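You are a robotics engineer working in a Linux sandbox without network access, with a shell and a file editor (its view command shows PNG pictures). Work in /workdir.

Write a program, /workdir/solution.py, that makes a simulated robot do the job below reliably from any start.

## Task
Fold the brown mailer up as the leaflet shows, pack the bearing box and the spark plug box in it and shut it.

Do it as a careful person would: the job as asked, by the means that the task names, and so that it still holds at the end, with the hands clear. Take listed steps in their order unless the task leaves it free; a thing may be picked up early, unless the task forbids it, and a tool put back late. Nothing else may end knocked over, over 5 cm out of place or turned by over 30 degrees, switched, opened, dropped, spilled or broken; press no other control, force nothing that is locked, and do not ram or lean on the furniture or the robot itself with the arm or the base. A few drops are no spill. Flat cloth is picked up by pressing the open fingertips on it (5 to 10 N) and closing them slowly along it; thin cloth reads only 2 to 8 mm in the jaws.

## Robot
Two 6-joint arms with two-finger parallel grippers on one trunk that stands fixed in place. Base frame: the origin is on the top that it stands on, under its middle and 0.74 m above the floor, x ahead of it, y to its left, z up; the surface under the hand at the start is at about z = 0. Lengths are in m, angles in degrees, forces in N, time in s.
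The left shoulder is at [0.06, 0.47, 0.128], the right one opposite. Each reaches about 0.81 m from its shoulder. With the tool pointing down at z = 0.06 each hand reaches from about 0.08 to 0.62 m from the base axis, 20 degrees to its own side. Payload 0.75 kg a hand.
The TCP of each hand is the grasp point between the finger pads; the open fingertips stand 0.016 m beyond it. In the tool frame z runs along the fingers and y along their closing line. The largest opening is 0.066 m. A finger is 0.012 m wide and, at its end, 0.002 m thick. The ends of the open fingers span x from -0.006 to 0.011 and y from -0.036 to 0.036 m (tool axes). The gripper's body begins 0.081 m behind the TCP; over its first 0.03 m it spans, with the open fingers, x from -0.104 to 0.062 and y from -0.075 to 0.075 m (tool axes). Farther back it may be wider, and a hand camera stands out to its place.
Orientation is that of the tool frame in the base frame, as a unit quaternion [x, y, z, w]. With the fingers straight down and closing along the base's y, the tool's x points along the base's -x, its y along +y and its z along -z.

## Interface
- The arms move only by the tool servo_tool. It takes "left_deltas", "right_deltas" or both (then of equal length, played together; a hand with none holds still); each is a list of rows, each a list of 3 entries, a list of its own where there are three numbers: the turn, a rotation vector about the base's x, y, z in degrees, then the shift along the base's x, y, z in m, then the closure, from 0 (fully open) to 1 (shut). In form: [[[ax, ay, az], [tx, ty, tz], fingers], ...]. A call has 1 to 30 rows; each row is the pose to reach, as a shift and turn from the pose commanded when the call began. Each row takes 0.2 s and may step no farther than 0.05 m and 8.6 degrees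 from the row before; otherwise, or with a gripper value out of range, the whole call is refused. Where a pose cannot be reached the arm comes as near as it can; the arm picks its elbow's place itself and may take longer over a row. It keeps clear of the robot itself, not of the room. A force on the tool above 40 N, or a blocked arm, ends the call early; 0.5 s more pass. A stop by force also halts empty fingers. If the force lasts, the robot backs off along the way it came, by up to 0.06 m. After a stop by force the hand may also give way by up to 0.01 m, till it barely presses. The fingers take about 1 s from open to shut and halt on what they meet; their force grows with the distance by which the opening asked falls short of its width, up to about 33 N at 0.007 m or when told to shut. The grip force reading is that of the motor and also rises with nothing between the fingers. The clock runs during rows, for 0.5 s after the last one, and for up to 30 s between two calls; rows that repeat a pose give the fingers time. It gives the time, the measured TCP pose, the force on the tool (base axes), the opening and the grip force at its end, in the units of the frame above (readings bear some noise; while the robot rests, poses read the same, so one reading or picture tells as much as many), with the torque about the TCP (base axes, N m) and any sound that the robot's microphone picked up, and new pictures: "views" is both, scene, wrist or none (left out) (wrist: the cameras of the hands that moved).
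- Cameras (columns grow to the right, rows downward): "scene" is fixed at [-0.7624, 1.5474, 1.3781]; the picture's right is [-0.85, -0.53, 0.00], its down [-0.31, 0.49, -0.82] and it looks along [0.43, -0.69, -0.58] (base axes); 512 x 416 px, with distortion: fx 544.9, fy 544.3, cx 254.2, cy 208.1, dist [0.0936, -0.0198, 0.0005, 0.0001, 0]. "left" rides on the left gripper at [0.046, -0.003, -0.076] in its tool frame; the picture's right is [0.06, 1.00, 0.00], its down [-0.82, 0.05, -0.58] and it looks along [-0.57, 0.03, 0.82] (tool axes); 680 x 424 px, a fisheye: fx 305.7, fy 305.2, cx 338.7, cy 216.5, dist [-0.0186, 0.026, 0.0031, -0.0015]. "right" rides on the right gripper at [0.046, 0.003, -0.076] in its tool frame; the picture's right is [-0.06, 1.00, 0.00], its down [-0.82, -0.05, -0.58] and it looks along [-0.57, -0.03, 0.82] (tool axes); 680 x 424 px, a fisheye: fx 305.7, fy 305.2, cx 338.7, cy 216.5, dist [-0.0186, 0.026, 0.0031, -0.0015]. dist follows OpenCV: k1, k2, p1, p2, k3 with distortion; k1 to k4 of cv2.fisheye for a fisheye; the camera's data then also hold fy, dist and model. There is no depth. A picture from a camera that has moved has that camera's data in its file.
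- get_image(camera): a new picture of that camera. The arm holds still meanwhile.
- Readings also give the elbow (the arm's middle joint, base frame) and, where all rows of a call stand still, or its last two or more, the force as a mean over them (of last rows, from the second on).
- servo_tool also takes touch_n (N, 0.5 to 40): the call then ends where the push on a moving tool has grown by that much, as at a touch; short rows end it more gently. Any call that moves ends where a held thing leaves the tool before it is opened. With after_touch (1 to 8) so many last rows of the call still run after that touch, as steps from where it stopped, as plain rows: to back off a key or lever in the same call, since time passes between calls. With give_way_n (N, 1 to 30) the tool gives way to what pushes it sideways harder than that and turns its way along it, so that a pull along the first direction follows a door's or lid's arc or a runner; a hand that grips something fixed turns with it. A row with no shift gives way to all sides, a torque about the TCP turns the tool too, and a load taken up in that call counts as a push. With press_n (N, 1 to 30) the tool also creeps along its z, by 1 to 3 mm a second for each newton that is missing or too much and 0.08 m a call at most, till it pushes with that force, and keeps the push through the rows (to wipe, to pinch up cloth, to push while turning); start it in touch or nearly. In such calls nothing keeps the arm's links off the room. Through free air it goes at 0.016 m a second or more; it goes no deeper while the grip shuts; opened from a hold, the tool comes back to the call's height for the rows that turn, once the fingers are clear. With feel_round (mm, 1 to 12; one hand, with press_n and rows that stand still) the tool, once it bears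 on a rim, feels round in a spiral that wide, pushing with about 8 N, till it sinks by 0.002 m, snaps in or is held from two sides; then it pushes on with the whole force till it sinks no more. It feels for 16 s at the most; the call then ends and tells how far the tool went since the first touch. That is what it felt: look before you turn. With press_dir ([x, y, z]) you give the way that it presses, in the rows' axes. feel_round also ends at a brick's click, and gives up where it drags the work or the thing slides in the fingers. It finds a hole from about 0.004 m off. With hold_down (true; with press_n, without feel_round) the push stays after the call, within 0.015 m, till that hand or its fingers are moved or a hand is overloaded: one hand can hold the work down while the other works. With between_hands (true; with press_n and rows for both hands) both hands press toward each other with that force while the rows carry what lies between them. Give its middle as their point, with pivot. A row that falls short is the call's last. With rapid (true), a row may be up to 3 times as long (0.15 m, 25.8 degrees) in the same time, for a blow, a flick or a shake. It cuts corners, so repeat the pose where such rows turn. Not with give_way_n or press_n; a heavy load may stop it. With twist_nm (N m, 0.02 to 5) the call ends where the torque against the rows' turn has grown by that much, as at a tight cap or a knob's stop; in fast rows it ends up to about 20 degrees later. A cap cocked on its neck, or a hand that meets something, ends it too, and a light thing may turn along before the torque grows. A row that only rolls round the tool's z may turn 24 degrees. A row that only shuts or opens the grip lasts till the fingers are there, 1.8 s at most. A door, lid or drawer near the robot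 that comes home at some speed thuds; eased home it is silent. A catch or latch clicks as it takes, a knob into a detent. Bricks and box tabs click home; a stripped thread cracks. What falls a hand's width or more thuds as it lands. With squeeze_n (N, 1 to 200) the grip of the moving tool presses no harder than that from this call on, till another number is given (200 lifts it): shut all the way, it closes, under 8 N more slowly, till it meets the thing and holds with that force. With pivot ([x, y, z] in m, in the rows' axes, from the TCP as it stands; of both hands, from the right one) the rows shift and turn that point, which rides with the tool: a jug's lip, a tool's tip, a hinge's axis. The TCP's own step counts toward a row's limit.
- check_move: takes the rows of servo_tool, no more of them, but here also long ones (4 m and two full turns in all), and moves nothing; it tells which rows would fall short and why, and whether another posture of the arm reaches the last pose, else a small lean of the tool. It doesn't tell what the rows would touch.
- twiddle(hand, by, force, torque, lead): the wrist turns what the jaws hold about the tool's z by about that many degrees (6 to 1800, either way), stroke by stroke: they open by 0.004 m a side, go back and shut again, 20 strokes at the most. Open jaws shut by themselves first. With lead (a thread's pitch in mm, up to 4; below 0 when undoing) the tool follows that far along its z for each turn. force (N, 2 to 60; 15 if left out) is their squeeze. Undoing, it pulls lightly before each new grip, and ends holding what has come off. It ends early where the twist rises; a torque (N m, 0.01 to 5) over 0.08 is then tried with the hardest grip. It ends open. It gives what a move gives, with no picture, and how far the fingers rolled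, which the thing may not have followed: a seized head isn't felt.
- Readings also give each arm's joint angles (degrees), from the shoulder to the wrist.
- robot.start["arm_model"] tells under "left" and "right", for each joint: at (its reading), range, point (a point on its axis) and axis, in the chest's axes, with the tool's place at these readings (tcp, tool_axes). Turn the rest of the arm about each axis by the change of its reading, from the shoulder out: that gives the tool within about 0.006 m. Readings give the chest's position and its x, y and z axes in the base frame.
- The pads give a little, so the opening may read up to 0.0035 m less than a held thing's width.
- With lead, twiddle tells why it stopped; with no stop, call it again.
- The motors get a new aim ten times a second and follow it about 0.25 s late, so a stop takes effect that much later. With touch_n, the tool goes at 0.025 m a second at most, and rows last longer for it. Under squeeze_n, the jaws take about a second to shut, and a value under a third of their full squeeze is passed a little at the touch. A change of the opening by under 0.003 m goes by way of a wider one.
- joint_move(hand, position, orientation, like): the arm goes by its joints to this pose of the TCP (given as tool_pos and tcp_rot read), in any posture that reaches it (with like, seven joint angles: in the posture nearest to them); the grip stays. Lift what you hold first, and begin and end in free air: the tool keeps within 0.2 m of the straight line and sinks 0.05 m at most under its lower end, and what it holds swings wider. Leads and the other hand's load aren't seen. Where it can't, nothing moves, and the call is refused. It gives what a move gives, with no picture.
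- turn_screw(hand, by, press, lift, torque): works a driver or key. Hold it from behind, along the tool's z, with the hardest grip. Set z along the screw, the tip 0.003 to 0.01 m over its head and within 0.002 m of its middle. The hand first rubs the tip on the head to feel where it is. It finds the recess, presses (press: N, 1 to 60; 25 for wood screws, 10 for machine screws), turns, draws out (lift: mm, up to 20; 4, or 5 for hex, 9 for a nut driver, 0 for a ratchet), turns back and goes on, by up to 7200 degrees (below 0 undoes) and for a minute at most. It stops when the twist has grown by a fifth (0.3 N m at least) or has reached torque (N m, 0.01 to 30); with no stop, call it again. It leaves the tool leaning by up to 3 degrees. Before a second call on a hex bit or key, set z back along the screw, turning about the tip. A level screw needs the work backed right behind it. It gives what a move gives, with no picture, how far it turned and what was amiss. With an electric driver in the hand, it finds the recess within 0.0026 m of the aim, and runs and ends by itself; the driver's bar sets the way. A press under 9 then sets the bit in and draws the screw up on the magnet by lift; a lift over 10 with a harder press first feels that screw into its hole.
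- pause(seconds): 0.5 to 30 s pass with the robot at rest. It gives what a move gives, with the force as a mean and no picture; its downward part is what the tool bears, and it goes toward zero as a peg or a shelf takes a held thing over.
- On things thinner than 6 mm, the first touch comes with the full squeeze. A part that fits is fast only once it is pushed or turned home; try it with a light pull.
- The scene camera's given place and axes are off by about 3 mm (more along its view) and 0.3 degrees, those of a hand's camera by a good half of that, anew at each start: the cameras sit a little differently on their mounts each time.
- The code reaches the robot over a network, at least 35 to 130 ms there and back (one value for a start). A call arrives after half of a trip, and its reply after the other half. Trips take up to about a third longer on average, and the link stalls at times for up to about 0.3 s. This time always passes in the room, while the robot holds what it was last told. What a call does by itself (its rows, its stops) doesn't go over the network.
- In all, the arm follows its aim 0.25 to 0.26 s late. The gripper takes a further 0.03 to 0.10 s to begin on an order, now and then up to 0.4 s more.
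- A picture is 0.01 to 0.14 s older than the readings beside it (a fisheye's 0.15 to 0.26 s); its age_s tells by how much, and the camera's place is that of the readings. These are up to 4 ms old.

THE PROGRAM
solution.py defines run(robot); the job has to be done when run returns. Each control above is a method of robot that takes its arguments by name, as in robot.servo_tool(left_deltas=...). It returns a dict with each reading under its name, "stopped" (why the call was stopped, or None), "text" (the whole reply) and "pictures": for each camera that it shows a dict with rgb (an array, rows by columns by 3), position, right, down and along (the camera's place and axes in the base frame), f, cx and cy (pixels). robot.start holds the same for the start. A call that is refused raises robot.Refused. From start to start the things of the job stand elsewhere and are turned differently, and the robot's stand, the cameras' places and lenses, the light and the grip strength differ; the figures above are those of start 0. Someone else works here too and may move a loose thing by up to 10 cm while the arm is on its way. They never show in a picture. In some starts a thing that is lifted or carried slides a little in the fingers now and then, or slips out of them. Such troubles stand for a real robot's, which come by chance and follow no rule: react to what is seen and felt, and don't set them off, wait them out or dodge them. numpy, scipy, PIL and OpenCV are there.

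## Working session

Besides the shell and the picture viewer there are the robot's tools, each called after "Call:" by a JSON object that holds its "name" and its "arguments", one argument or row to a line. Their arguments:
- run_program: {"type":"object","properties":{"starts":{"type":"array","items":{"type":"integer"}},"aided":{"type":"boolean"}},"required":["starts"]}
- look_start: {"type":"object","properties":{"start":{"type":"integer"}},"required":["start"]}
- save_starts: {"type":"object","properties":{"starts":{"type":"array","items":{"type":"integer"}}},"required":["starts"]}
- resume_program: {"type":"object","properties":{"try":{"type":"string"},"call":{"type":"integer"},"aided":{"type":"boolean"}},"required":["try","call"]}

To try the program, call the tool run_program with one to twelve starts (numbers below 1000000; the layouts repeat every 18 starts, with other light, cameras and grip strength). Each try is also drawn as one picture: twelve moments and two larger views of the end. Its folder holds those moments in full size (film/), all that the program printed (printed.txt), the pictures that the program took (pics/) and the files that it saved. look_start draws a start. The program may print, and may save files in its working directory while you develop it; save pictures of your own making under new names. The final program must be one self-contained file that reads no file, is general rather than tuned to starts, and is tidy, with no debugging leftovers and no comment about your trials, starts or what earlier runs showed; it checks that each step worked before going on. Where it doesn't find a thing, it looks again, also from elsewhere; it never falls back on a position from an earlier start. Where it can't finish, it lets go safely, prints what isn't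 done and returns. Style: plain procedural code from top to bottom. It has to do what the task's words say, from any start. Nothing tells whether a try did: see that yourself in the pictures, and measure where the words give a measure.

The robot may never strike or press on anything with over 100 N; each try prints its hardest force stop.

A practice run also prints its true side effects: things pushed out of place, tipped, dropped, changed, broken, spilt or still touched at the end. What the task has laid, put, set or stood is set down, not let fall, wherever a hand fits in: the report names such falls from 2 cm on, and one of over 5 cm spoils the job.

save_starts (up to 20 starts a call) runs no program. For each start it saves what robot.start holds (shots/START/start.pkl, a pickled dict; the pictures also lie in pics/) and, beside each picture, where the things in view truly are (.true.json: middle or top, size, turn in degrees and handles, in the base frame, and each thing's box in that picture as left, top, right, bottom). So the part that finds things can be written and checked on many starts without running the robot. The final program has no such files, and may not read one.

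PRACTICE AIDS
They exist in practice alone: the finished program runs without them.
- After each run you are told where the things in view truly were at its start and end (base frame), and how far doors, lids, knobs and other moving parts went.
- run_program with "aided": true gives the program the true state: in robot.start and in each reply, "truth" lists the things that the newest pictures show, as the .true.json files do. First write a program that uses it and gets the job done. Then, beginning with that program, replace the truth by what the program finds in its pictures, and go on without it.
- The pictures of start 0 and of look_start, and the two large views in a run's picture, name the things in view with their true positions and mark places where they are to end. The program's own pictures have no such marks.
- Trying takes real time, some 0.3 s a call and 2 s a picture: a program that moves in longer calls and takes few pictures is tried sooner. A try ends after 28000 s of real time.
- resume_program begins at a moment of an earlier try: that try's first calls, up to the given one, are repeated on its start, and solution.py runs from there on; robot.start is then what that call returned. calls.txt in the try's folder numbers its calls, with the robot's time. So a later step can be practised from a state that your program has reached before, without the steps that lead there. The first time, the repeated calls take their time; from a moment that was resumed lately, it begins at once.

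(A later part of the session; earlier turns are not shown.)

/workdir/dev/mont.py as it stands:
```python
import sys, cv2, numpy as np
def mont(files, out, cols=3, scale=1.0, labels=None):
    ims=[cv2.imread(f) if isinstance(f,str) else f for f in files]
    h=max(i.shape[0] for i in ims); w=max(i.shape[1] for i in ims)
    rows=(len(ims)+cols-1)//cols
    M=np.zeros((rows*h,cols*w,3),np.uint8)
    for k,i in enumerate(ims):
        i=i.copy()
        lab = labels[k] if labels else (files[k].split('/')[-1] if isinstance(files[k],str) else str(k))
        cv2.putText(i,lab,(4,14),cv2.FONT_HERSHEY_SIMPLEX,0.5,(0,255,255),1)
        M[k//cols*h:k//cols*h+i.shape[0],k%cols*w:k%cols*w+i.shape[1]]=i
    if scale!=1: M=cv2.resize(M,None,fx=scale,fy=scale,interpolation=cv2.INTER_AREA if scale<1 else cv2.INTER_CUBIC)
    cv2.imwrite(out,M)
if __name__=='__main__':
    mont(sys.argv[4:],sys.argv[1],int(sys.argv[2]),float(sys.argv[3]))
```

View /workdir/view/a.png

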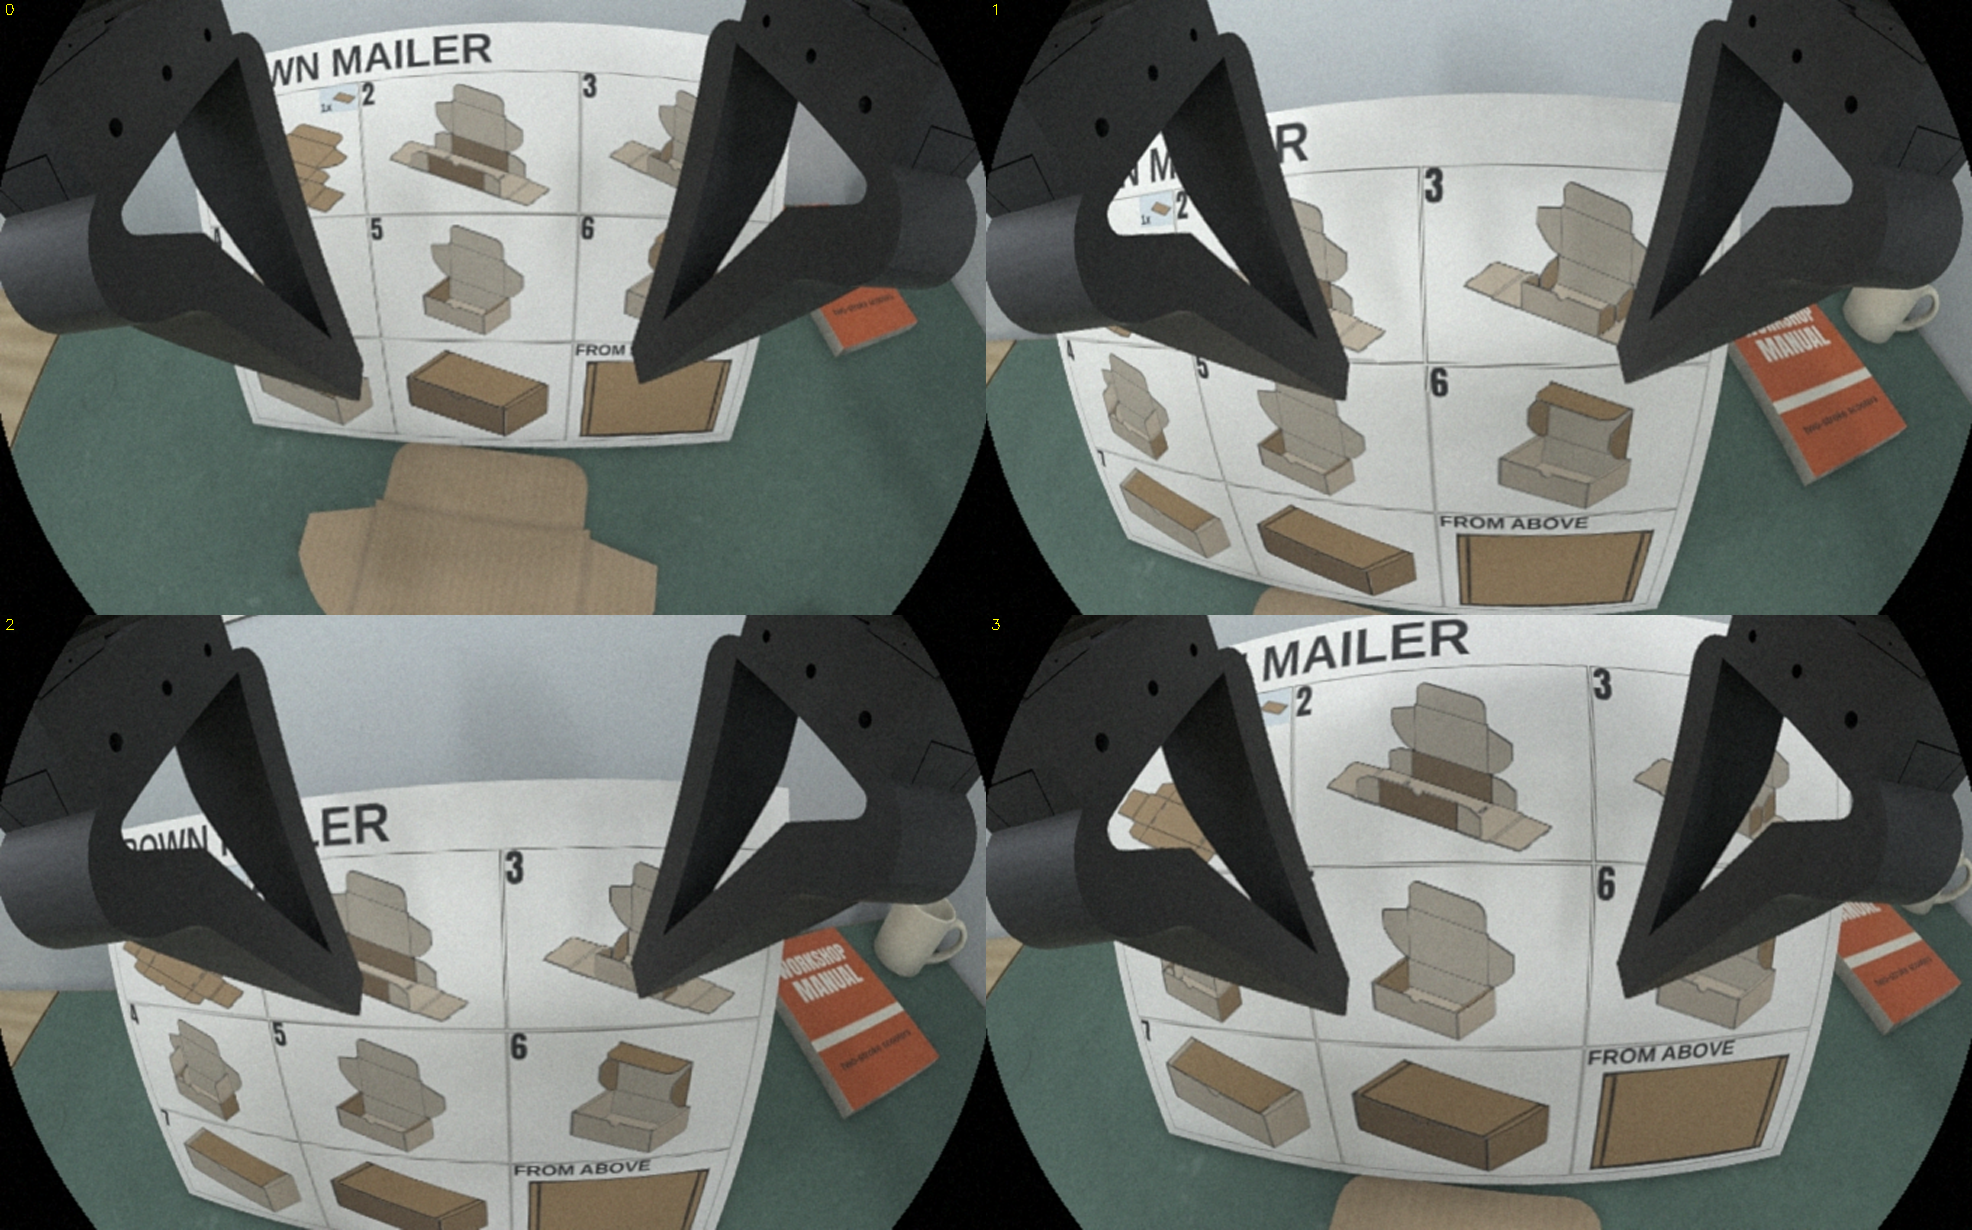

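```bash
cd /workdir; cat > dev/cam.py <<'E'
import numpy as np, cv2, json, pickle
from scipy.spatial.transform import Rotation as Rot
def loadpic(path):
    p=json.load(open(path[:-4]+'.json')); 
    for k in ['position','right','down','along','dist']: p[k]=np.array(p[k],float)
    p['rgb']=cv2.imread(path)[:,:,::-1].copy(); return p
def camT(p):
    T=np.eye(4); R=np.stack([p['right'],p['down'],p['along']],1); U,_,V=np.linalg.svd(R); T[:3,:3]=U@V; T[:3,3]=p['position']; return T
def projc(p,X):
    d=p['dist']
    if p['model']=='fisheye':
        r=np.hypot(X[...,0],X[...,1])+1e-12; t=np.arctan2(r,X[...,2]); t2=t*t
        s=t*(1+t2*(d[0]+t2*(d[1]+t2*(d[2]+t2*d[3]))))/r
        x,y=X[...,0]*s,X[...,1]*s
    else:
        a,b=X[...,0]/X[...,2],X[...,1]/X[...,2]; r2=a*a+b*b; k=1+r2*(d[0]+r2*(d[1]+r2*d[4]))
        x=a*k+2*d[2]*a*b+d[3]*(r2+2*a*a); y=b*k+d[2]*(r2+2*b*b)+2*d[3]*a*b
    return np.stack([p['f']*x+p['cx'],p['fy']*y+p['cy']],-1)
def proj(p,X,T=None):
    T=camT(p) if T is None else T
    return projc(p,(X-T[:3,3])@T[:3,:3])
def truth(s):
    T={}
    for c in ['scene','left','right']:
        for t in json.load(open(f'/workdir/shots/{s}/pics/000_{c}.true.json'))['things']: T[t['name']]=t
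    return T
REF={'back wall':(0,88.2),'front wall':(0,-87.7),'left back ear':(-115,86.6),'right back ear':(115,86.6),'left front ear':(-115,-86.6),'right front ear':(115,-86.6),'left inner wall':(-194.15,0),'right inner wall':(194.15,0),'left outer wall':(-125,0),'right outer wall':(125,0),'left wall top':(-159.9,0),'right wall top':(159.9,0),'lid':(0,174.7),'left lid wing':(-105.4,174.8),'right lid wing':(105.4,174.8),'tuck flap':(0,257.5)}
def flatpose(T):
    A=[(0,0)];B=[T['brown mailer']['centre'][:2]]
    for n,v in REF.items():
        if 'brown mailer '+n in T: A.append(v);B.append(T['brown mailer '+n]['centre'][:2])
    A=np.array(A)/1000;B=np.array(B);a=A-A.mean(0);b=B-B.mean(0)
    th=np.arctan2((a[:,0]*b[:,1]-a[:,1]*b[:,0]).sum(),(a*b).sum())
    M=np.eye(4);M[:3,:3]=Rot.from_euler('z',th).as_matrix();M[:2,3]=B.mean(0)-M[:2,:2]@A.mean(0);return M
def rectify(p,M,T=None,z=0.003,res=0.0005,ur=(-.24,.24),vr=(-.135,.3)):
    u=np.arange(ur[0],ur[1],res);v=np.arange(vr[1],vr[0],-res);U,V=np.meshgrid(u,v)
    X=np.stack([U,V,U*0+z],-1)@M[:3,:3].T+M[:3,3]
    q=proj(p,X,T).astype(np.float32)
    return cv2.remap(p['rgb'],q[...,0],q[...,1],cv2.INTER_CUBIC)
E
python3 - <<'E'
import sys; sys.path.insert(0,'dev')
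from cam import *
from mont import mont
ims=[]
for s in (3,12):
    p=loadpic(f'shots/{s}/pics/000_scene.png'); ims.append(rectify(p,flatpose(truth(s)))[:,:,::-1])
for i in (8,9):
    p=loadpic(f'runs/003_start3/pics/00{i}_right.png'); ims.append(rectify(p,flatpose(truth(3)))[:,:,::-1])
mont([np.ascontiguousarray(i) for i in ims],'view/a.png',2)
E
python3 -c "
import importlib.metadata as m
print([(d.name,d.version) for d in m.distributions()])"; which gcc cc
```

```text
[('opencv-python-headless', '4.12.0.88'), ('PyOpenGL', '3.1.10'), ('scipy', '1.16.1'), ('pillow', '12.3.0'), ('fsspec', '2024.12.0'), ('numpy', '2.3.5'), ('absl-py', '2.2.2'), ('glfw', '2.10.0'), ('mujoco', '3.10.0'), ('etils', '1.12.0'), ('typing_extensions', '4.15.0'), ('importlib_resources', '6.4.4'), ('zipp', '3.21.0')]which: no gcc in (/usr/local/sbin:/usr/local/bin:/usr/sbin:/usr/bin:/sbin:/bin)
which: no cc in (/usr/local/sbin:/usr/local/bin:/usr/sbin:/usr/bin:/sbin:/bin)
```

View /workdir/view/a.png

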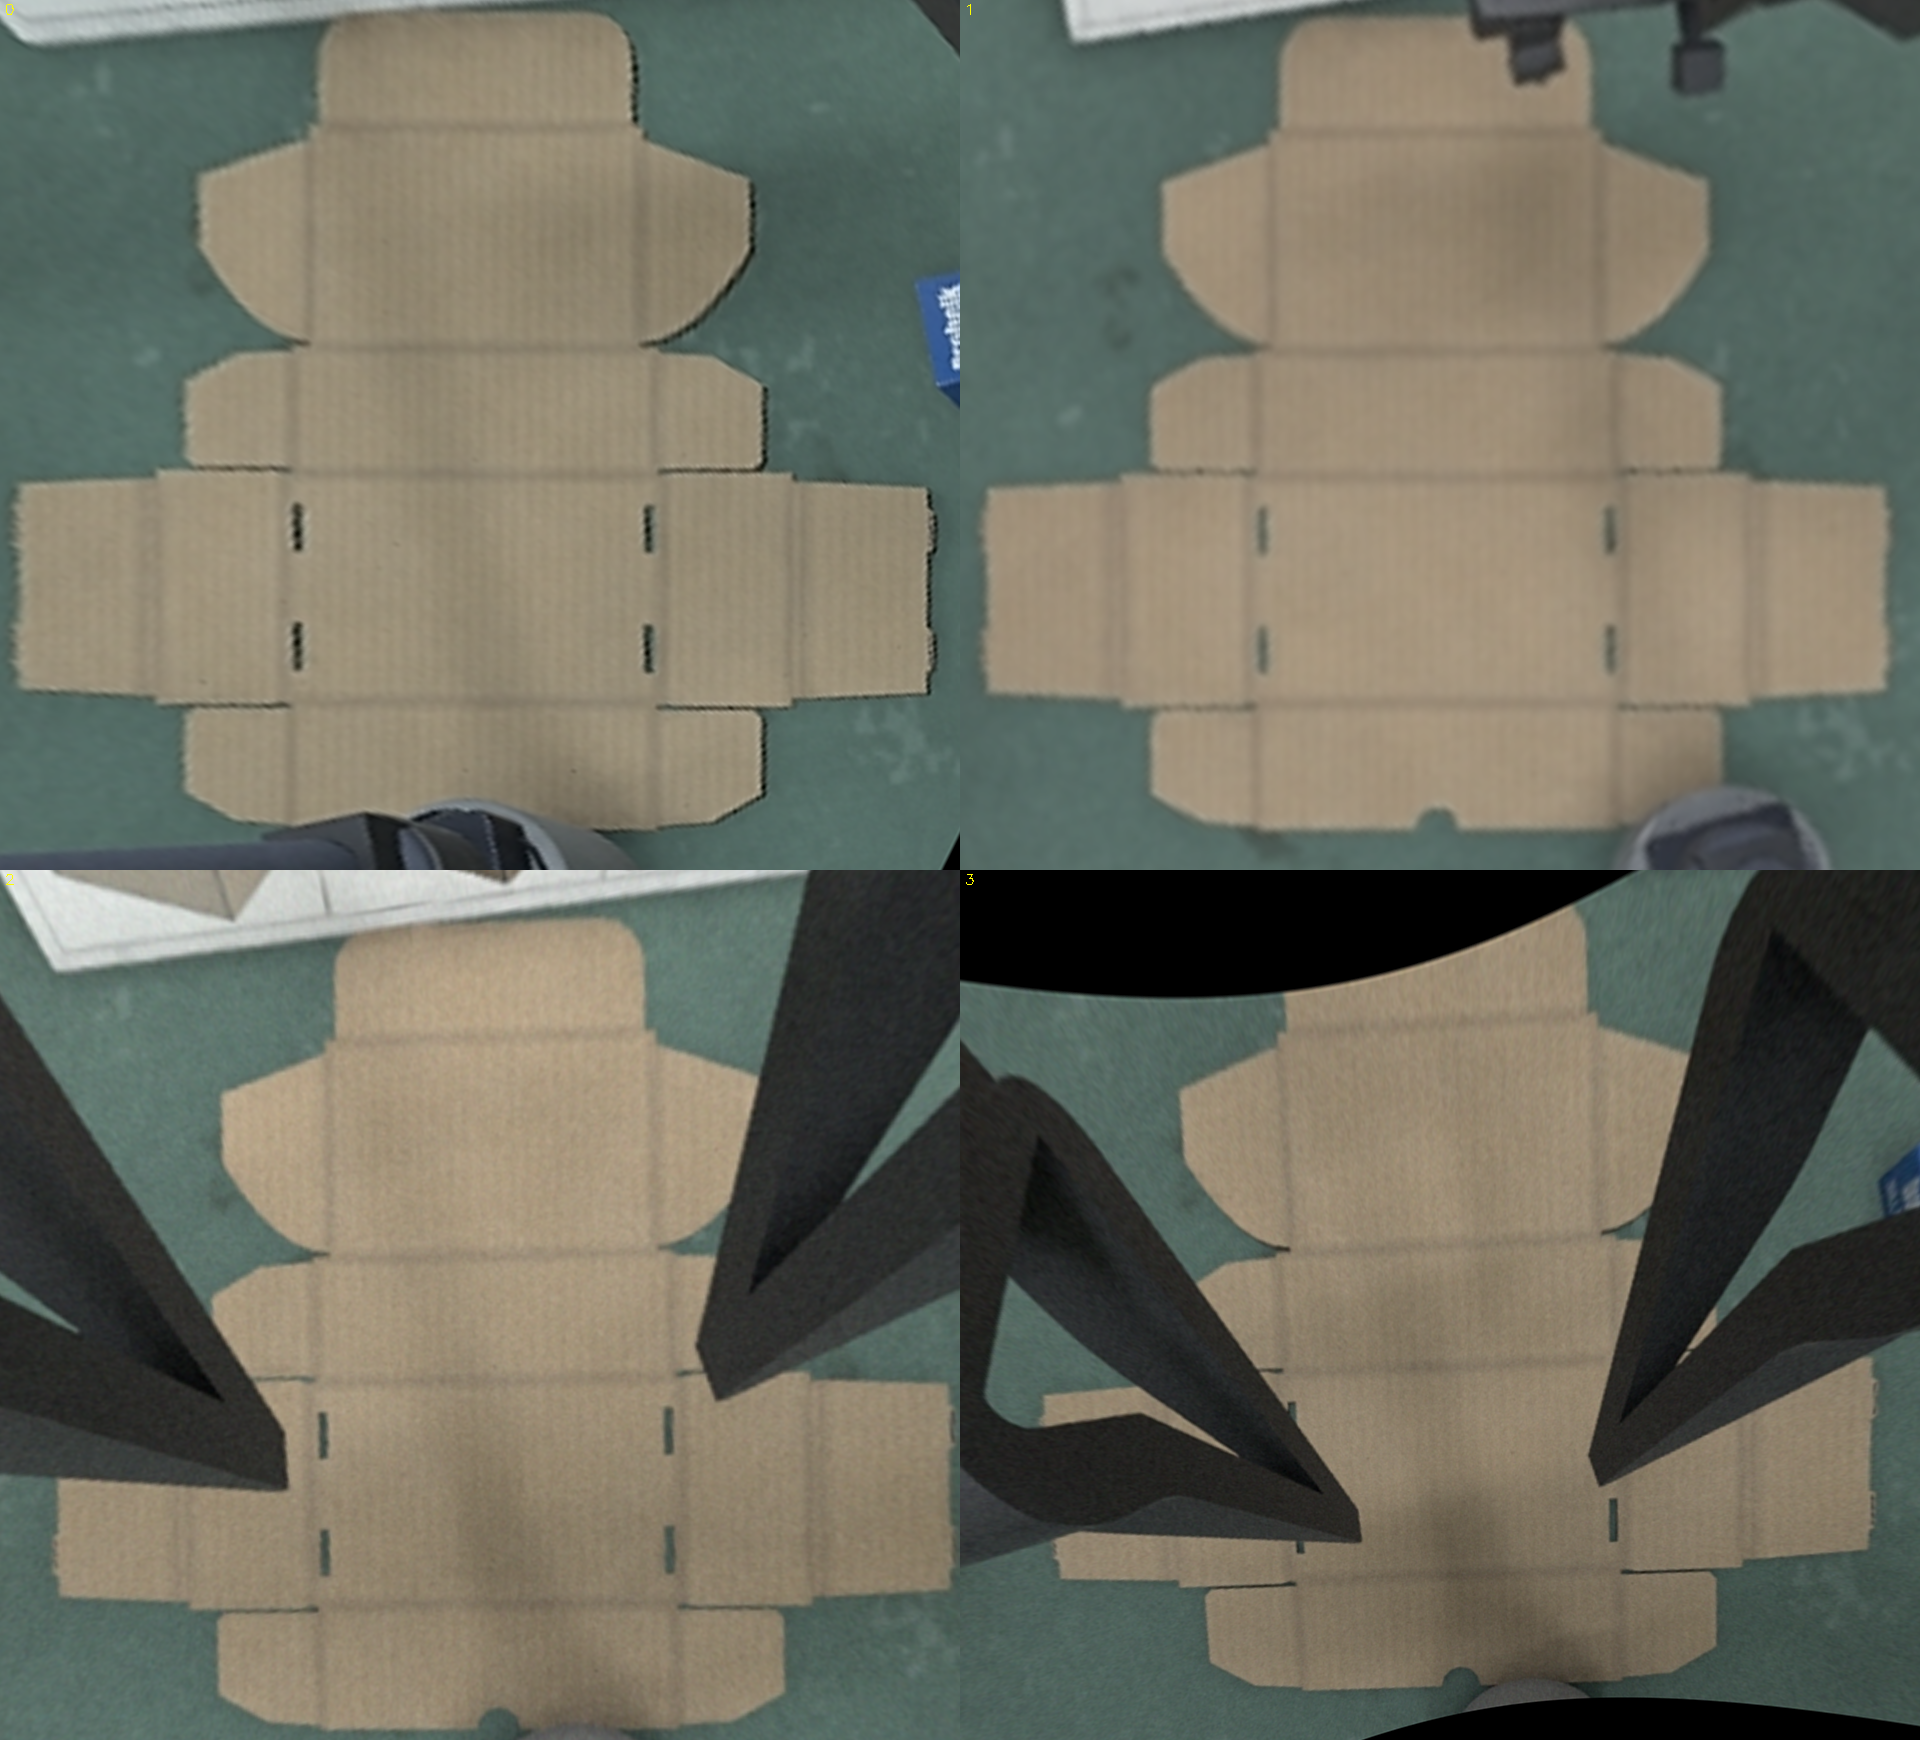

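```bash
cd /workdir; cat > dev/kin.py <<'E'
import numpy as np
from scipy.spatial.transform import Rotation as Rot
J=[0,1,3,4,5,6]
class Arm:
    def __init__(s,start,h):
        m=start['arm_model'][h]; s.h=h
        s.at=np.radians(np.array(m['at'])[J]); s.rng=np.radians(np.array(m['range'])[J])
        s.pt=np.array(m['point'])[J]+[0,0,0.128]; s.ax=np.array(m['axis'])[J]; s.ax/=np.linalg.norm(s.ax,axis=1)[:,None]
        s.T0=np.eye(4); U,_,V=np.linalg.svd(np.array(m['tool_axes']).T); s.T0[:3,:3]=U@V; s.T0[:3,3]=np.array(m['tcp'])+[0,0,0.128]
    def fk(s,q,full=False):
        T=np.eye(4); P=[];A=[];Ts=[]
        for i in range(6):
            P.append(T[:3,:3]@s.pt[i]+T[:3,3]); A.append(T[:3,:3]@s.ax[i])
            E=np.eye(4); E[:3,:3]=Rot.from_rotvec(s.ax[i]*(q[i]-s.at[i])).as_matrix(); E[:3,3]=s.pt[i]-E[:3,:3]@s.pt[i]; T=T@E; Ts.append(T)
        T=T@s.T0
        return (T,np.array(P),np.array(A),Ts) if full else T
E
cat > solution.py <<'E'
import numpy as np, time, os, sys, pickle
from scipy.spatial.transform import Rotation as Rot
def pose(r,h): return np.array(r[h+'_tool_pos']), Rot.from_quat(r[h+'_tcp_rot'])
LOG=[]
CMD={}
def go(robot,r,h,p,R,g=0,views='none'):
    p0,R0=CMD[h]; d=np.array(p)-p0; w=(R*R0.inv()).as_rotvec(degrees=True)
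    n=int(max(np.linalg.norm(d)/0.03,np.linalg.norm(w)/6))+1
    rows=[[list(w*k/n),list(d*k/n),g] for k in range(1,n+1)]
    rows+=[rows[-1]]*3
    r=robot.servo_tool(**{h+'_deltas':rows},views=views)
    CMD[h]=(np.array(p),R)
    p1,R1=pose(r,h); print(h,'aim',np.round(p,3),'err',((p1-p)*1000).round(1),(R1*R.inv()).as_rotvec(degrees=True).round(1),r['stopped'],r[h+'_joint angles'],r[h+'_contact_force'],[k for k in r if 'reach' in k])
    LOG.append((h,CMD[h],r))
    return r
def run(robot):
    r=robot.start; LOG.append((None,None,r))
    for h in ('left','right'): CMD[h]=pose(r,h)
    D=Rot.from_quat([0,1,0,0])
    rng=np.random.default_rng(1)
    for h,s in (('right',-1),('left',1)):
        o='left' if h=='right' else 'right'
        r=go(robot,r,o,[0.3,-s*0.35,0.25],D)
        for k in range(16):
            p=[rng.uniform(0.14,0.27),s*rng.uniform(-0.03,0.15),rng.uniform(0.07,0.2)]
            yaw=-s*rng.uniform(0,100); tilt=rng.uniform(0,35)
            R=Rot.from_euler('x',-s*tilt,degrees=True)*Rot.from_euler('y',rng.uniform(-10,20),degrees=True)*Rot.from_euler('z',yaw,degrees=True)*D
            r=go(robot,r,h,p,R,views='wrist',g=0 if k<12 else 1)
    pickle.dump(LOG,open('log.pkl','wb'))
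E
```

```text
(no output)
```

Call:
{"name": "run_program", "arguments": {
  "starts": [3],
  "aided": true
}}

```text
start 3: the program ran to its end; ended at 91 s after 34 calls; force stops 0; side effects: none; picture: runs/004_start3/film.png
truly, at the start (base frame, m): brown mailer middle [0.171, 0.003, 0.002], turned -102.0 degrees; bearing box middle [0.237, -0.275, 0.009], turned -1.0 degrees; brown mailer inside top [0.175, 0.003, 0.003], turned -102.0 degrees; spark plug box middle [0.206, 0.303, 0.011], turned 139.0 degrees; brown mailer right lid wing middle [0.32, -0.136, 0.002], turned to 0.0 degrees (shut 90.0, open 0.0); brown mailer lid middle [0.342, -0.033, 0.002], turned to -0.0 degrees (shut 90.0, open 0.0); brown mailer right back ear middle [0.232, -0.127, 0.002], turned to 0.0 degrees (shut 90.0, open 0.0); brown mailer left lid wing middle [0.364, 0.069, 0.002], turned to 0.0 degrees (shut 90.0, open 0.0); brown mailer left back ear middle [0.28, 0.098, 0.002], turned to 0.0 degrees (shut 90.0, open 0.0); brown mailer tuck flap middle [0.423, -0.051, 0.002], turned to -0.0 degrees (shut 90.0, open 0.0); brown mailer back wall middle [0.257, -0.015, 0.002], turned to -0.0 degrees (shut 90.0, open 0.0); mailer leaflet middle [0.55, -0.058, 0.133], turned -97.0 degrees; brown mailer left inner wall middle [0.212, 0.193, 0.002], turned to 0.0 degrees (shut 90.0, open 0.0); brown mailer left wall top middle [0.205, 0.16, 0.002], turned to 0.0 degrees (shut 90.0, open 0.0); brown mailer right outer wall middle [0.145, -0.119, 0.002], turned to -0.0 degrees (shut 90.0, open 0.0); brown mailer left outer wall middle [0.197, 0.126, 0.002], turned to -0.0 degrees (shut 90.0, open 0.0)
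truly, at the end (base frame, m): brown mailer middle [0.171, 0.003, 0.002], turned -102.0 degrees; bearing box middle [0.237, -0.275, 0.009], turned -1.0 degrees; brown mailer inside top [0.175, 0.003, 0.003], turned -102.0 degrees; spark plug box middle [0.206, 0.303, 0.011], turned 139.0 degrees; brown mailer back wall middle [0.257, -0.015, 0.002], turned to -0.0 degrees (shut 90.0, open 0.0); brown mailer left back ear middle [0.28, 0.098, 0.002], turned to 0.0 degrees (shut 90.0, open 0.0); brown mailer lid middle [0.342, -0.033, 0.002], turned to -0.0 degrees (shut 90.0, open 0.0); brown mailer left lid wing middle [0.364, 0.069, 0.002], turned to 0.0 degrees (shut 90.0, open 0.0); brown mailer left outer wall middle [0.197, 0.126, 0.002], turned to -0.0 degrees (shut 90.0, open 0.0); brown mailer right back ear middle [0.232, -0.127, 0.002], turned to 0.0 degrees (shut 90.0, open 0.0); brown mailer left wall top middle [0.205, 0.16, 0.002], turned to 0.0 degrees (shut 90.0, open 0.0); brown mailer right lid wing middle [0.32, -0.136, 0.002], turned to 0.0 degrees (shut 90.0, open 0.0); brown mailer tuck flap middle [0.423, -0.051, 0.002], turned to -0.0 degrees (shut 90.0, open 0.0); brown mailer right outer wall middle [0.145, -0.119, 0.002], turned to -0.0 degrees (shut 90.0, open 0.0); brown mailer front wall middle [0.085, 0.022, 0.002], turned to 0.0 degrees (shut 90.0, open 0.0); brown mailer left inner wall middle [0.212, 0.193, 0.002], turned to 0.0 degrees (shut 90.0, open 0.0)
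truly, parts that move: brown mailer right lid wing turns from 90 (shut) to 0 (open) degrees: 0 at the start, 0 to 0 on the way, 0 at the end; brown mailer lid turns from 90 (shut) to 0 (open) degrees: -0 at the start, -0 to -0 on the way, -0 at the end; brown mailer right back ear turns from 90 (shut) to 0 (open) degrees: 0 at the start, 0 to 0 on the way, 0 at the end; brown mailer left lid wing turns from 90 (shut) to 0 (open) degrees: 0 at the start, 0 to 0 on the way, 0 at the end; brown mailer left back ear turns from 90 (shut) to 0 (open) degrees: 0 at the start, 0 to 0 on the way, 0 at the end; brown mailer tuck flap turns from 90 (shut) to 0 (open) degrees: -0 at the start, -0 to -0 on the way, -0 at the end; brown mailer back wall turns from 90 (shut) to 0 (open) degrees: -0 at the start, -0 to -0 on the way, -0 at the end; brown mailer left inner wall turns from 90 (shut) to 0 (open) degrees: 0 at the start, 0 to 0 on the way, 0 at the end
] None [67.1, 24.5, 0.0, 66.1, 4.6, 76.6, 50.3] [-6.4, -16.8, -6.4] []
right aim [ 0.23  -0.002  0.122] err [ 0.3 -2.3 -4.9] [-0.7 -0.1  0. ] None [67.7, 24.4, 0.0, 77.7, 6.0, 71.2, 65.2] [3.4, 10.0, 2.7] []
right aim [ 0.3  -0.35  0.25] err [ 1.4  0.  -0.1] [ 0.3  1.  -0.1] None [25.8, -16.4, 0.0, 103.1, 0.8, 94.0, 26.0] [1.9, 2.2, -6.9] []
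left aim [0.154 0.084 0.119] err [1.  4.7 3. ] [0.2 1.  0. ] None [70.4, -1.9, 0.0, 116.2, 15.4, 46.5, -11.2] [-4.0, 11.4, -0.7] []
left aim [0.253 0.084 0.175] err [-0.5  1.4  2.8] [-0.4 -0.  -0.4] None [60.7, 2.2, 0.0, 99.3, 6.8, 59.7, 24.3] [-7.2, 10.4, -5.0] []
left aim [0.269 0.014 0.103] err [-2.7  2.3  1.6] [-0.2 -0.8 -0. ] None [59.5, 29.0, 0.0, 73.2, 15.6, 76.7, 47.6] [-8.5, 15.3, -4.1] []
left aim [ 0.231 -0.007  0.119] err [  1.4   2.  -11.7] [1.2 0.9 0.5] None [64.9, 19.9, 0.0, 89.2, 16.4, 53.6, 15.0] [7.7, -15.9, 1.1] []
left aim [0.216 0.121 0.164] err [ 1.5 -2.1 -4.3] [ 0.1  0.5 -0.1] None [61.3, -1.9, 0.0, 106.9, 9.9, 62.4, 20.9] [5.8, -11.9, 0.9] []
left aim [0.154 0.007 0.107] err [-0.4  2.7  1.4] [-0.3 -0.4  0. ] None [74.4, 18.6, 0.0, 88.9, 10.8, 63.9, 38.2] [-2.5, 15.5, -3.0] []
left aim [0.266 0.109 0.173] err [ 0.3  1.3 -7.2] [1.  2.  0.3] None [47.2, 9.9, 0.0, 93.8, 28.4, 77.2, -37.9] [-3.7, 0.9, -7.9] []
left aim [0.23 0.06 0.08] err [-2.4  6.3  4. ] [-0.3  0.5 -0.3] None [68.5, 14.2, 0.0, 100.1, -2.7, 56.5, 21.1] [-4.6, 12.0, -0.6] []
left aim [0.206 0.111 0.108] err [-0.5  1.5 -2.1] [ 0.8  1.3 -0. ] None [66.3, -0.8, 0.0, 117.0, 4.1, 46.0, -12.0] [4.9, -11.7, 0.5] []
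left aim [0.265 0.042 0.108] err [-2.7  2.   3.9] [-0.1  0.9  0.1] None [58.9, 26.3, 0.0, 76.1, 13.5, 80.9, -28.7] [-9.9, 14.1, -4.3] []
left aim [0.164 0.041 0.1  ] err [ 2.4 -0.6 -8.2] [1.3 1.5 0.2] None [65.5, 18.7, 0.0, 94.6, 26.2, 66.7, -31.0] [6.6, -12.2, -1.6] []
left aim [0.221 0.095 0.138] err [-0.6 -1.2 -6.3] [0.4 0.5 0.1] None [55.9, 11.2, 0.0, 97.4, 24.1, 72.8, 15.3] [7.4, -12.1, -1.5] []
left aim [0.166 0.148 0.169] err [ 0.7 -0.6  2.2] [0.2 0.6 0. ] None [65.2, -14.5, 0.0, 119.5, 13.2, 56.2, 23.5] [6.2, -10.3, 2.9] []
left aim [0.19  0.061 0.072] err [0.6 3.4 6.9] [-0.6  0.   0.2] None [66.9, 3.6, 0.0, 123.3, 30.6, 23.2, -7.1] [0.5, 1.2, 4.8] []
left aim [0.237 0.05  0.097] err [-0.8  3.5  2.4] [-0.3  1.   0.3] None [66.9, 20.9, 0.0, 86.0, 0.4, 72.3, -23.4] [-5.5, 15.0, -2.9] []
left aim [0.27  0.017 0.18 ] err [  1.1   0.5 -12.7] [ 1.1  1.4 -0.2] None [55.8, 16.8, 0.0, 83.9, 26.3, 64.7, -15.2] [8.7, -14.9, 2.6] []
```

```bash
cd /workdir; cat > dev/flat.py <<'E'
from cam import *
from scipy.ndimage import map_coordinates
HALF=[(0,-109.5),(7,-112.5),(10,-119.5),(90,-119.5),(90,-117.5),(115.5,-116),(142.5,-101),(142.5,-60),(142.5,-58),(156.3,-58),(156.3,-55),(163.2,-55),(225,-51),(225,-41),(227.5,-39),(227.5,-21),(225,-19),(225,19),(227.5,21),(227.5,39),(225,41),(225,51),(163.2,55),(156.3,55),(156.3,58),(142.5,58),(142.5,101),(115.5,116),(90,117.5),(86,121),(95,124),(108,133),(122,149),(136.5,172),(136.5,203),(83,222),(83,229.2),(78,229.2),(78,266),(75,277),(69,283.5),(58,286.5),(0,286.5)]
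def outline(H=HALF,step=4):
    P=np.array(H+[(-u,v) for u,v in H[::-1]][1:-1],float); pts=[];nr=[]
    for a,b in zip(P,np.roll(P,-1,0)):
        L=np.linalg.norm(b-a)
        if L<8: continue
        n=int((L-4)/step)+1; d=(b-a)/L
        for t in np.linspace(2.5,L-2.5,n): pts.append(a+d*t); nr.append([d[1],-d[0]])
    return np.array(pts)/1000,np.array(nr)
def feats(p):
    f=cv2.GaussianBlur(p['rgb'].astype(np.float32),(0,0),0.8)
    return (f[...,0]-f[...,1])/(f[...,0]+f[...,1]+8), f.mean(2)
def fitflat(p,C,O=None,verbose=False):
    # C: camera pose in mailer frame
    ch,I=feats(p); pts,nr=O or outline()
    for rng in (40,25,12,6,4,3):
        s=np.arange(-rng-3,rng+3.01,0.5)
        facing=((C[:2,3]-pts)*nr).sum(1)>0
        X=np.c_[pts,np.where(facing,0.0,0.003)]
        q=proj(p,X,C); tq=proj(p,X+np.c_[-nr[:,1],nr[:,0],nr[:,0]*0]*1e-3,C)-q; nq=proj(p,X+np.c_[nr,nr[:,0]*0]*1e-3,C)-q
        n=np.c_[tq[:,1],-tq[:,0]]; n/=np.linalg.norm(n,axis=1)[:,None]; n*=np.sign((n*nq).sum(1))[:,None]
        S=q[:,None]+n[:,None]*s[None,:,None]
        c=map_coordinates(ch,[S[...,1],S[...,0]],order=1,cval=0); i=map_coordinates(I,[S[...,1],S[...,0]],order=1,cval=0)
        g=c[:,:-12]-c[:,12:]; ok=(np.minimum(i[:,:-12],i[:,12:])>50)&(c[:,:-12]>0.02)&(c[:,12:]<-0.04)
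        g1=(c[:,4:-8]-c[:,8:-4])*ok; k=g1.argmax(1); good=g1.max(1)>0.04
        w_=np.clip(g1-0.5*g1.max(1)[:,None],0,None)*(abs(np.arange(g1.shape[1])[None]-k[:,None])<5)
        d=(w_*s[6:-6]).sum(1)/(w_.sum(1)+1e-9)
        tgt=(q*n).sum(1)+d
        for it in range(5):
            def res(C): return ((proj(p,X,C)*n).sum(1)-tgt)[good]
            r=res(C); Jm=[]
            for j in range(6):
                e=np.zeros(6);e[j]=1e-5; Jm.append((res(C@se3(e))-r)/1e-5)
            Jm=np.array(Jm).T; w=1/(1+(r/max(0.6,rng/6))**2)
            C=C@se3(-np.linalg.solve(Jm.T@(Jm*w[:,None])+np.diag([1e2]*3+[1e3]*3),Jm.T@(w*r)))
    r=res(C)
    return C,good.sum(),np.median(abs(r))
def se3(e):
    T=np.eye(4);T[:3,:3]=Rot.from_rotvec(e[:3]).as_matrix();T[:3,3]=e[3:];return T
def toolT(r,h):
    T=np.eye(4);T[:3,:3]=Rot.from_quat(r[h+'_tcp_rot']).as_matrix();T[:3,3]=r[h+'_tool_pos'];return T
E
cat > dev/t1.py <<'E'
from flat import *
from kin import *
np.set_printoptions(suppress=True,linewidth=200,precision=1)
L=pickle.load(open('../runs/004_start3/log.pkl','rb')); st=L[0][2]; M=flatpose(truth(3))
arms={h:Arm(st,h) for h in ('left','right')}
acc=0;cnt=0;out=[]
for h,cmd,r in L[1:]:
    if h not in r.get('pictures',{}): continue
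    p=r['pictures'][h]; C0=camT(p); T=toolT(r,h); TC=np.linalg.inv(T)@C0
    q=np.radians(np.array(r[h+'_joint angles'])[J]); F=arms[h].fk(q)
    C,n,e=fitflat(p,np.linalg.inv(M)@C0); Tt=M@C@np.linalg.inv(TC)
    print(h[0],n,round(e,2),'fk-read',(F[:3,3]-T[:3,3])*1000,Rot.from_matrix(F[:3,:3]@T[:3,:3].T).as_rotvec(degrees=True),'true-read',(Tt[:3,3]-T[:3,3])*1000,Rot.from_matrix(Tt[:3,:3]@T[:3,:3].T).as_rotvec(degrees=True),'tool',T[:3,:3].T@(Tt[:3,3]-T[:3,3])*1000,Rot.from_matrix(T[:3,:3].T@Tt[:3,:3]).as_rotvec(degrees=True))
    out.append((h,q,T,Tt,n,e,r[h+'_contact_force'],cmd))
    if n>100 and e<0.5:
        im=rectify(p,np.eye(4),C,res=0.00025).astype(np.float32); m=cv2.erode((im.mean(2)>60).astype(np.uint8),np.ones((25,25)))
        acc=acc+im*m[...,None];cnt=cnt+m.astype(np.float32)
print(TC.round(4).tolist())
pickle.dump(out,open('cal3.pkl','wb'))
im=(acc/(cnt[...,None]+1e-6)).astype(np.uint8); cv2.imwrite('avg.png',im[:,:,::-1])
P=np.array(HALF); 
for a in np.c_[(P[:,0]+240)*4,(300-P[:,1])*4]: cv2.circle(im,(int(a[0]),int(a[1])),2,(255,0,0),-1)
cv2.imwrite('../view/a.png',im[:,900:,::-1])
E
cd dev; python3 t1.py
```

```text
r 257 0.27 fk-read [-0.4 -0.2 -0.4] [-0.1  0.   0. ] true-read [-3.7 -0.2  3.1] [ 1.7  1.6 -2.3] tool [-0.7  3.9 -2.8] [-1.  -2.   2.4]
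r 184 0.29 fk-read [-0.2 -0.  -0.1] [ 0. -0.  0.] true-read [-1.8 -0.2  5.2] [ 2.3  1.4 -2. ] tool [ 2.2  2.2 -4.5] [-2.6  0.3  2.2]
r 167 0.29 fk-read [-0.1 -0.3 -0.3] [ 0. -0.  0.] true-read [-4.   1.5  2.6] [ 1.8  2.  -2. ] tool [ 1.8  4.1 -2.3] [-2.6 -0.1  2. ]
r 201 0.28 fk-read [-0.1 -0.2 -0. ] [-0.   0.1  0. ] true-read [-1.8 -0.6  5.2] [ 2.1  2.  -1.6] tool [ 2.5  2.5 -4.3] [-3.   0.1  1.3]
r 182 0.3 fk-read [ 0.2 -0.2 -0.6] [-0.1  0.1  0. ] true-read [-2.5  2.9  4.6] [ 2.   1.4 -1.8] tool [ 1.7  4.8 -3.1] [-2.7 -0.1  1.2]
r 131 0.21 fk-read [ 0.2 -0.1 -0.6] [-0.   0.  -0.1] true-read [-0.9 -0.8  5.7] [ 1.8  2.  -1.6] tool [-0.7  2.9 -5. ] [-1.8 -2.1  1.6]
r 219 0.32 fk-read [-0.   0.1  0.2] [ 0.  0. -0.] true-read [-0.7  2.4  6.7] [ 1.4  1.9 -2.3] tool [ 1.6  4.9 -5. ] [-2.2  0.7  2.4]
r 220 0.24 fk-read [-0.1 -0.2 -0.3] [-0.1  0.  -0. ] true-read [-3.4 -0.3  5.5] [ 2.   1.8 -1.6] tool [ 1.8  4.5 -4.4] [-2.4 -1.1  1.6]
r 255 0.25 fk-read [-0.1 -0.2  0.2] [-0.1 -0.   0. ] true-read [-3.9  1.1  4.3] [ 1.7  1.8 -1.9] tool [-0.5  5.1 -3. ] [-2.  -1.8  1.5]
r 167 0.24 fk-read [-0.1 -0.2  0.2] [-0.  0.  0.] true-read [-1.2 -3.5  4.8] [ 1.9  2.4 -1.4] tool [ 0.7  1.6 -5.7] [-1.5 -2.   2.2]
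r 160 0.22 fk-read [ 0.3 -0.2 -0.5] [-0.1  0.   0. ] true-read [-1.8 -3.6  3.8] [ 2.   2.3 -1.4] tool [ 1.8  1.3 -5.1] [-1.9 -1.4  2.4]
r 207 0.24 fk-read [ 0.2 -0.3  0.1] [-0.  -0.  -0.1] true-read [-5.3 -0.3  3.3] [ 1.6  1.9 -1.6] tool [-0.6  5.6 -2.7] [-1.5 -2.   1.5]
r 156 0.25 fk-read [ 0.3 -0.1 -0.1] [-0.   0.  -0.1] true-read [-0.9  1.3  6.4] [ 2.1  1.4 -2. ] tool [ 2.2  4.  -4.8] [-2.7  0.3  1.7]
r 168 0.23 fk-read [0.1 0.2 0.3] [ 0.1 -0.1 -0. ] true-read [-2.7  0.5  4.1] [ 2.3  1.5 -2. ] tool [ 1.5  3.1 -3.6] [-2.1 -0.5  2.6]
r 146 0.21 fk-read [ 0.3  0.3 -0. ] [-0.  -0.1  0.1] true-read [-2.6  1.1  4.5] [ 1.9  2.3 -1.3] tool [ 1.9  2.7 -4.1] [-2.4  1.4  1.8]
r 120 0.24 fk-read [-0.6 -0.1 -0.3] [-0.   0.1  0. ] true-read [-1.9  2.   4.4] [ 1.9  2.5 -1.7] tool [ 2.1  2.6 -4. ] [-2.   2.2  2. ]
l 187 0.16 fk-read [0.1 0.2 0. ] [-0.   0.   0.1] true-read [ 1.4 -3.5 -1.7] [-0.4  1.3  3.4] tool [-3.   0.7  2.8] [ 0.1 -0.7 -3.6]
l 198 0.24 fk-read [ 0.2  0.2 -0.3] [-0. -0. -0.] true-read [ 0.7 -2.8 -1.9] [-0.9  1.   3.2] tool [-1.5 -1.3  2.8] [ 0.5 -0.5 -3.4]
l 147 0.32 fk-read [-0.  -0.1  0.4] [-0.   0.1  0.1] true-read [ 0.2 -0.5 -2.7] [-0.2  0.4  3.3] tool [-0.8 -0.   2.6] [ 0.8 -0.3 -3.2]
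l 181 0.29 fk-read [ 0.2 -0.1 -0. ] [-0.1 -0.   0. ] true-read [ 1.3 -1.6 -2.4] [-0.6  1.1  3.3] tool [-1.5  0.6  2.7] [ 0.5 -0.8 -3.4]
l 212 0.24 fk-read [-0.2 -0.1 -0.3] [ 0.1 -0.  -0. ] true-read [ 1.  -1.6 -2.6] [-0.7  0.8  3.3] tool [-1.4  0.   2.9] [ 0.6 -0.6 -3.4]
l 177 0.27 fk-read [-0.1 -0.1  0.4] [-0.1  0.   0. ] true-read [ 0.7 -1.8 -3.2] [-0.3  0.6  3.4] tool [-1.5 -0.4  3.3] [ 0.6 -0.4 -3.4]
l 204 0.2 fk-read [ 0.  -0.2 -0.3] [ 0.1  0.  -0. ] true-read [-0.3 -3.8 -2.9] [0.2 0.7 3.5] tool [-2.7  0.3  3.9] [-0.3 -1.1 -3.4]
l 135 0.24 fk-read [ 0.1  0.1 -0.2] [0. 0. 0.] true-read [ 1.8 -0.7 -3.9] [-1.5  0.6  3.1] tool [-1.1  1.   4.1] [ 0.9 -0.8 -3.3]
l 185 0.2 fk-read [ 0.4 -0.1  0.3] [-0.  -0.1 -0. ] true-read [ 0.5 -3.  -1.6] [-1.   0.9  3.3] tool [-2.4 -0.3  2.5] [ 0.1 -0.8 -3.5]
l 181 0.19 fk-read [ 0.1  0.3 -0.2] [ 0.   0.1 -0. ] true-read [-0.5 -3.4 -3.3] [-0.2  0.2  3.5] tool [-3.2  0.   3.6] [ 0.  -0.9 -3.4]
l 135 0.19 fk-read [0.1 0.  0.1] [ 0.   0.  -0.1] true-read [ 0.5 -2.5 -2.9] [0.3 0.5 3.6] tool [-2.   1.4  3. ] [-0.2 -1.  -3.5]
l 210 0.26 fk-read [-0.1  0.2 -0.4] [ 0.  -0.  -0.1] true-read [ 1.2 -1.4 -3.3] [0.2 0.5 3.4] tool [-2.3  0.6  3. ] [ 0.6 -0.7 -3.3]
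l 162 0.19 fk-read [0.4 0.2 0.1] [ 0.1 -0.  -0. ] true-read [-1.  -2.5 -1.6] [-0.5  0.7  3.3] tool [-0.3 -1.9  2.4] [ 0.1 -0.9 -3.3]
l 133 0.22 fk-read [-0.6 -0.1  0.1] [-0.1  0.  -0.1] true-read [ 2.6 -1.2 -1.6] [-0.7  1.3  3.3] tool [-1.7  1.9  2.1] [-0.2 -1.  -3.5]
l 102 0.17 fk-read [-0.2  0.1  0.5] [-0. -0.  0.] true-read [-0.8 -3.4 -3.1] [-0.7  0.1  3.4] tool [-3.4 -0.8  3.1] [ 0.1 -0.8 -3.4]
l 152 0.18 fk-read [-0.4  0.1 -0.3] [ 0.   0.1 -0.1] true-read [ 1.1 -2.5 -2.4] [-0.4  1.2  3.3] tool [-1.8  0.9  3. ] [ 0.1 -1.1 -3.3]
[[0.0608, -0.8163, -0.5744, 0.0469], [0.9982, 0.0504, 0.034, -0.0023], [0.0011, -0.5754, 0.8179, -0.0759], [0.0, 0.0, 0.0, 1.0]]
```

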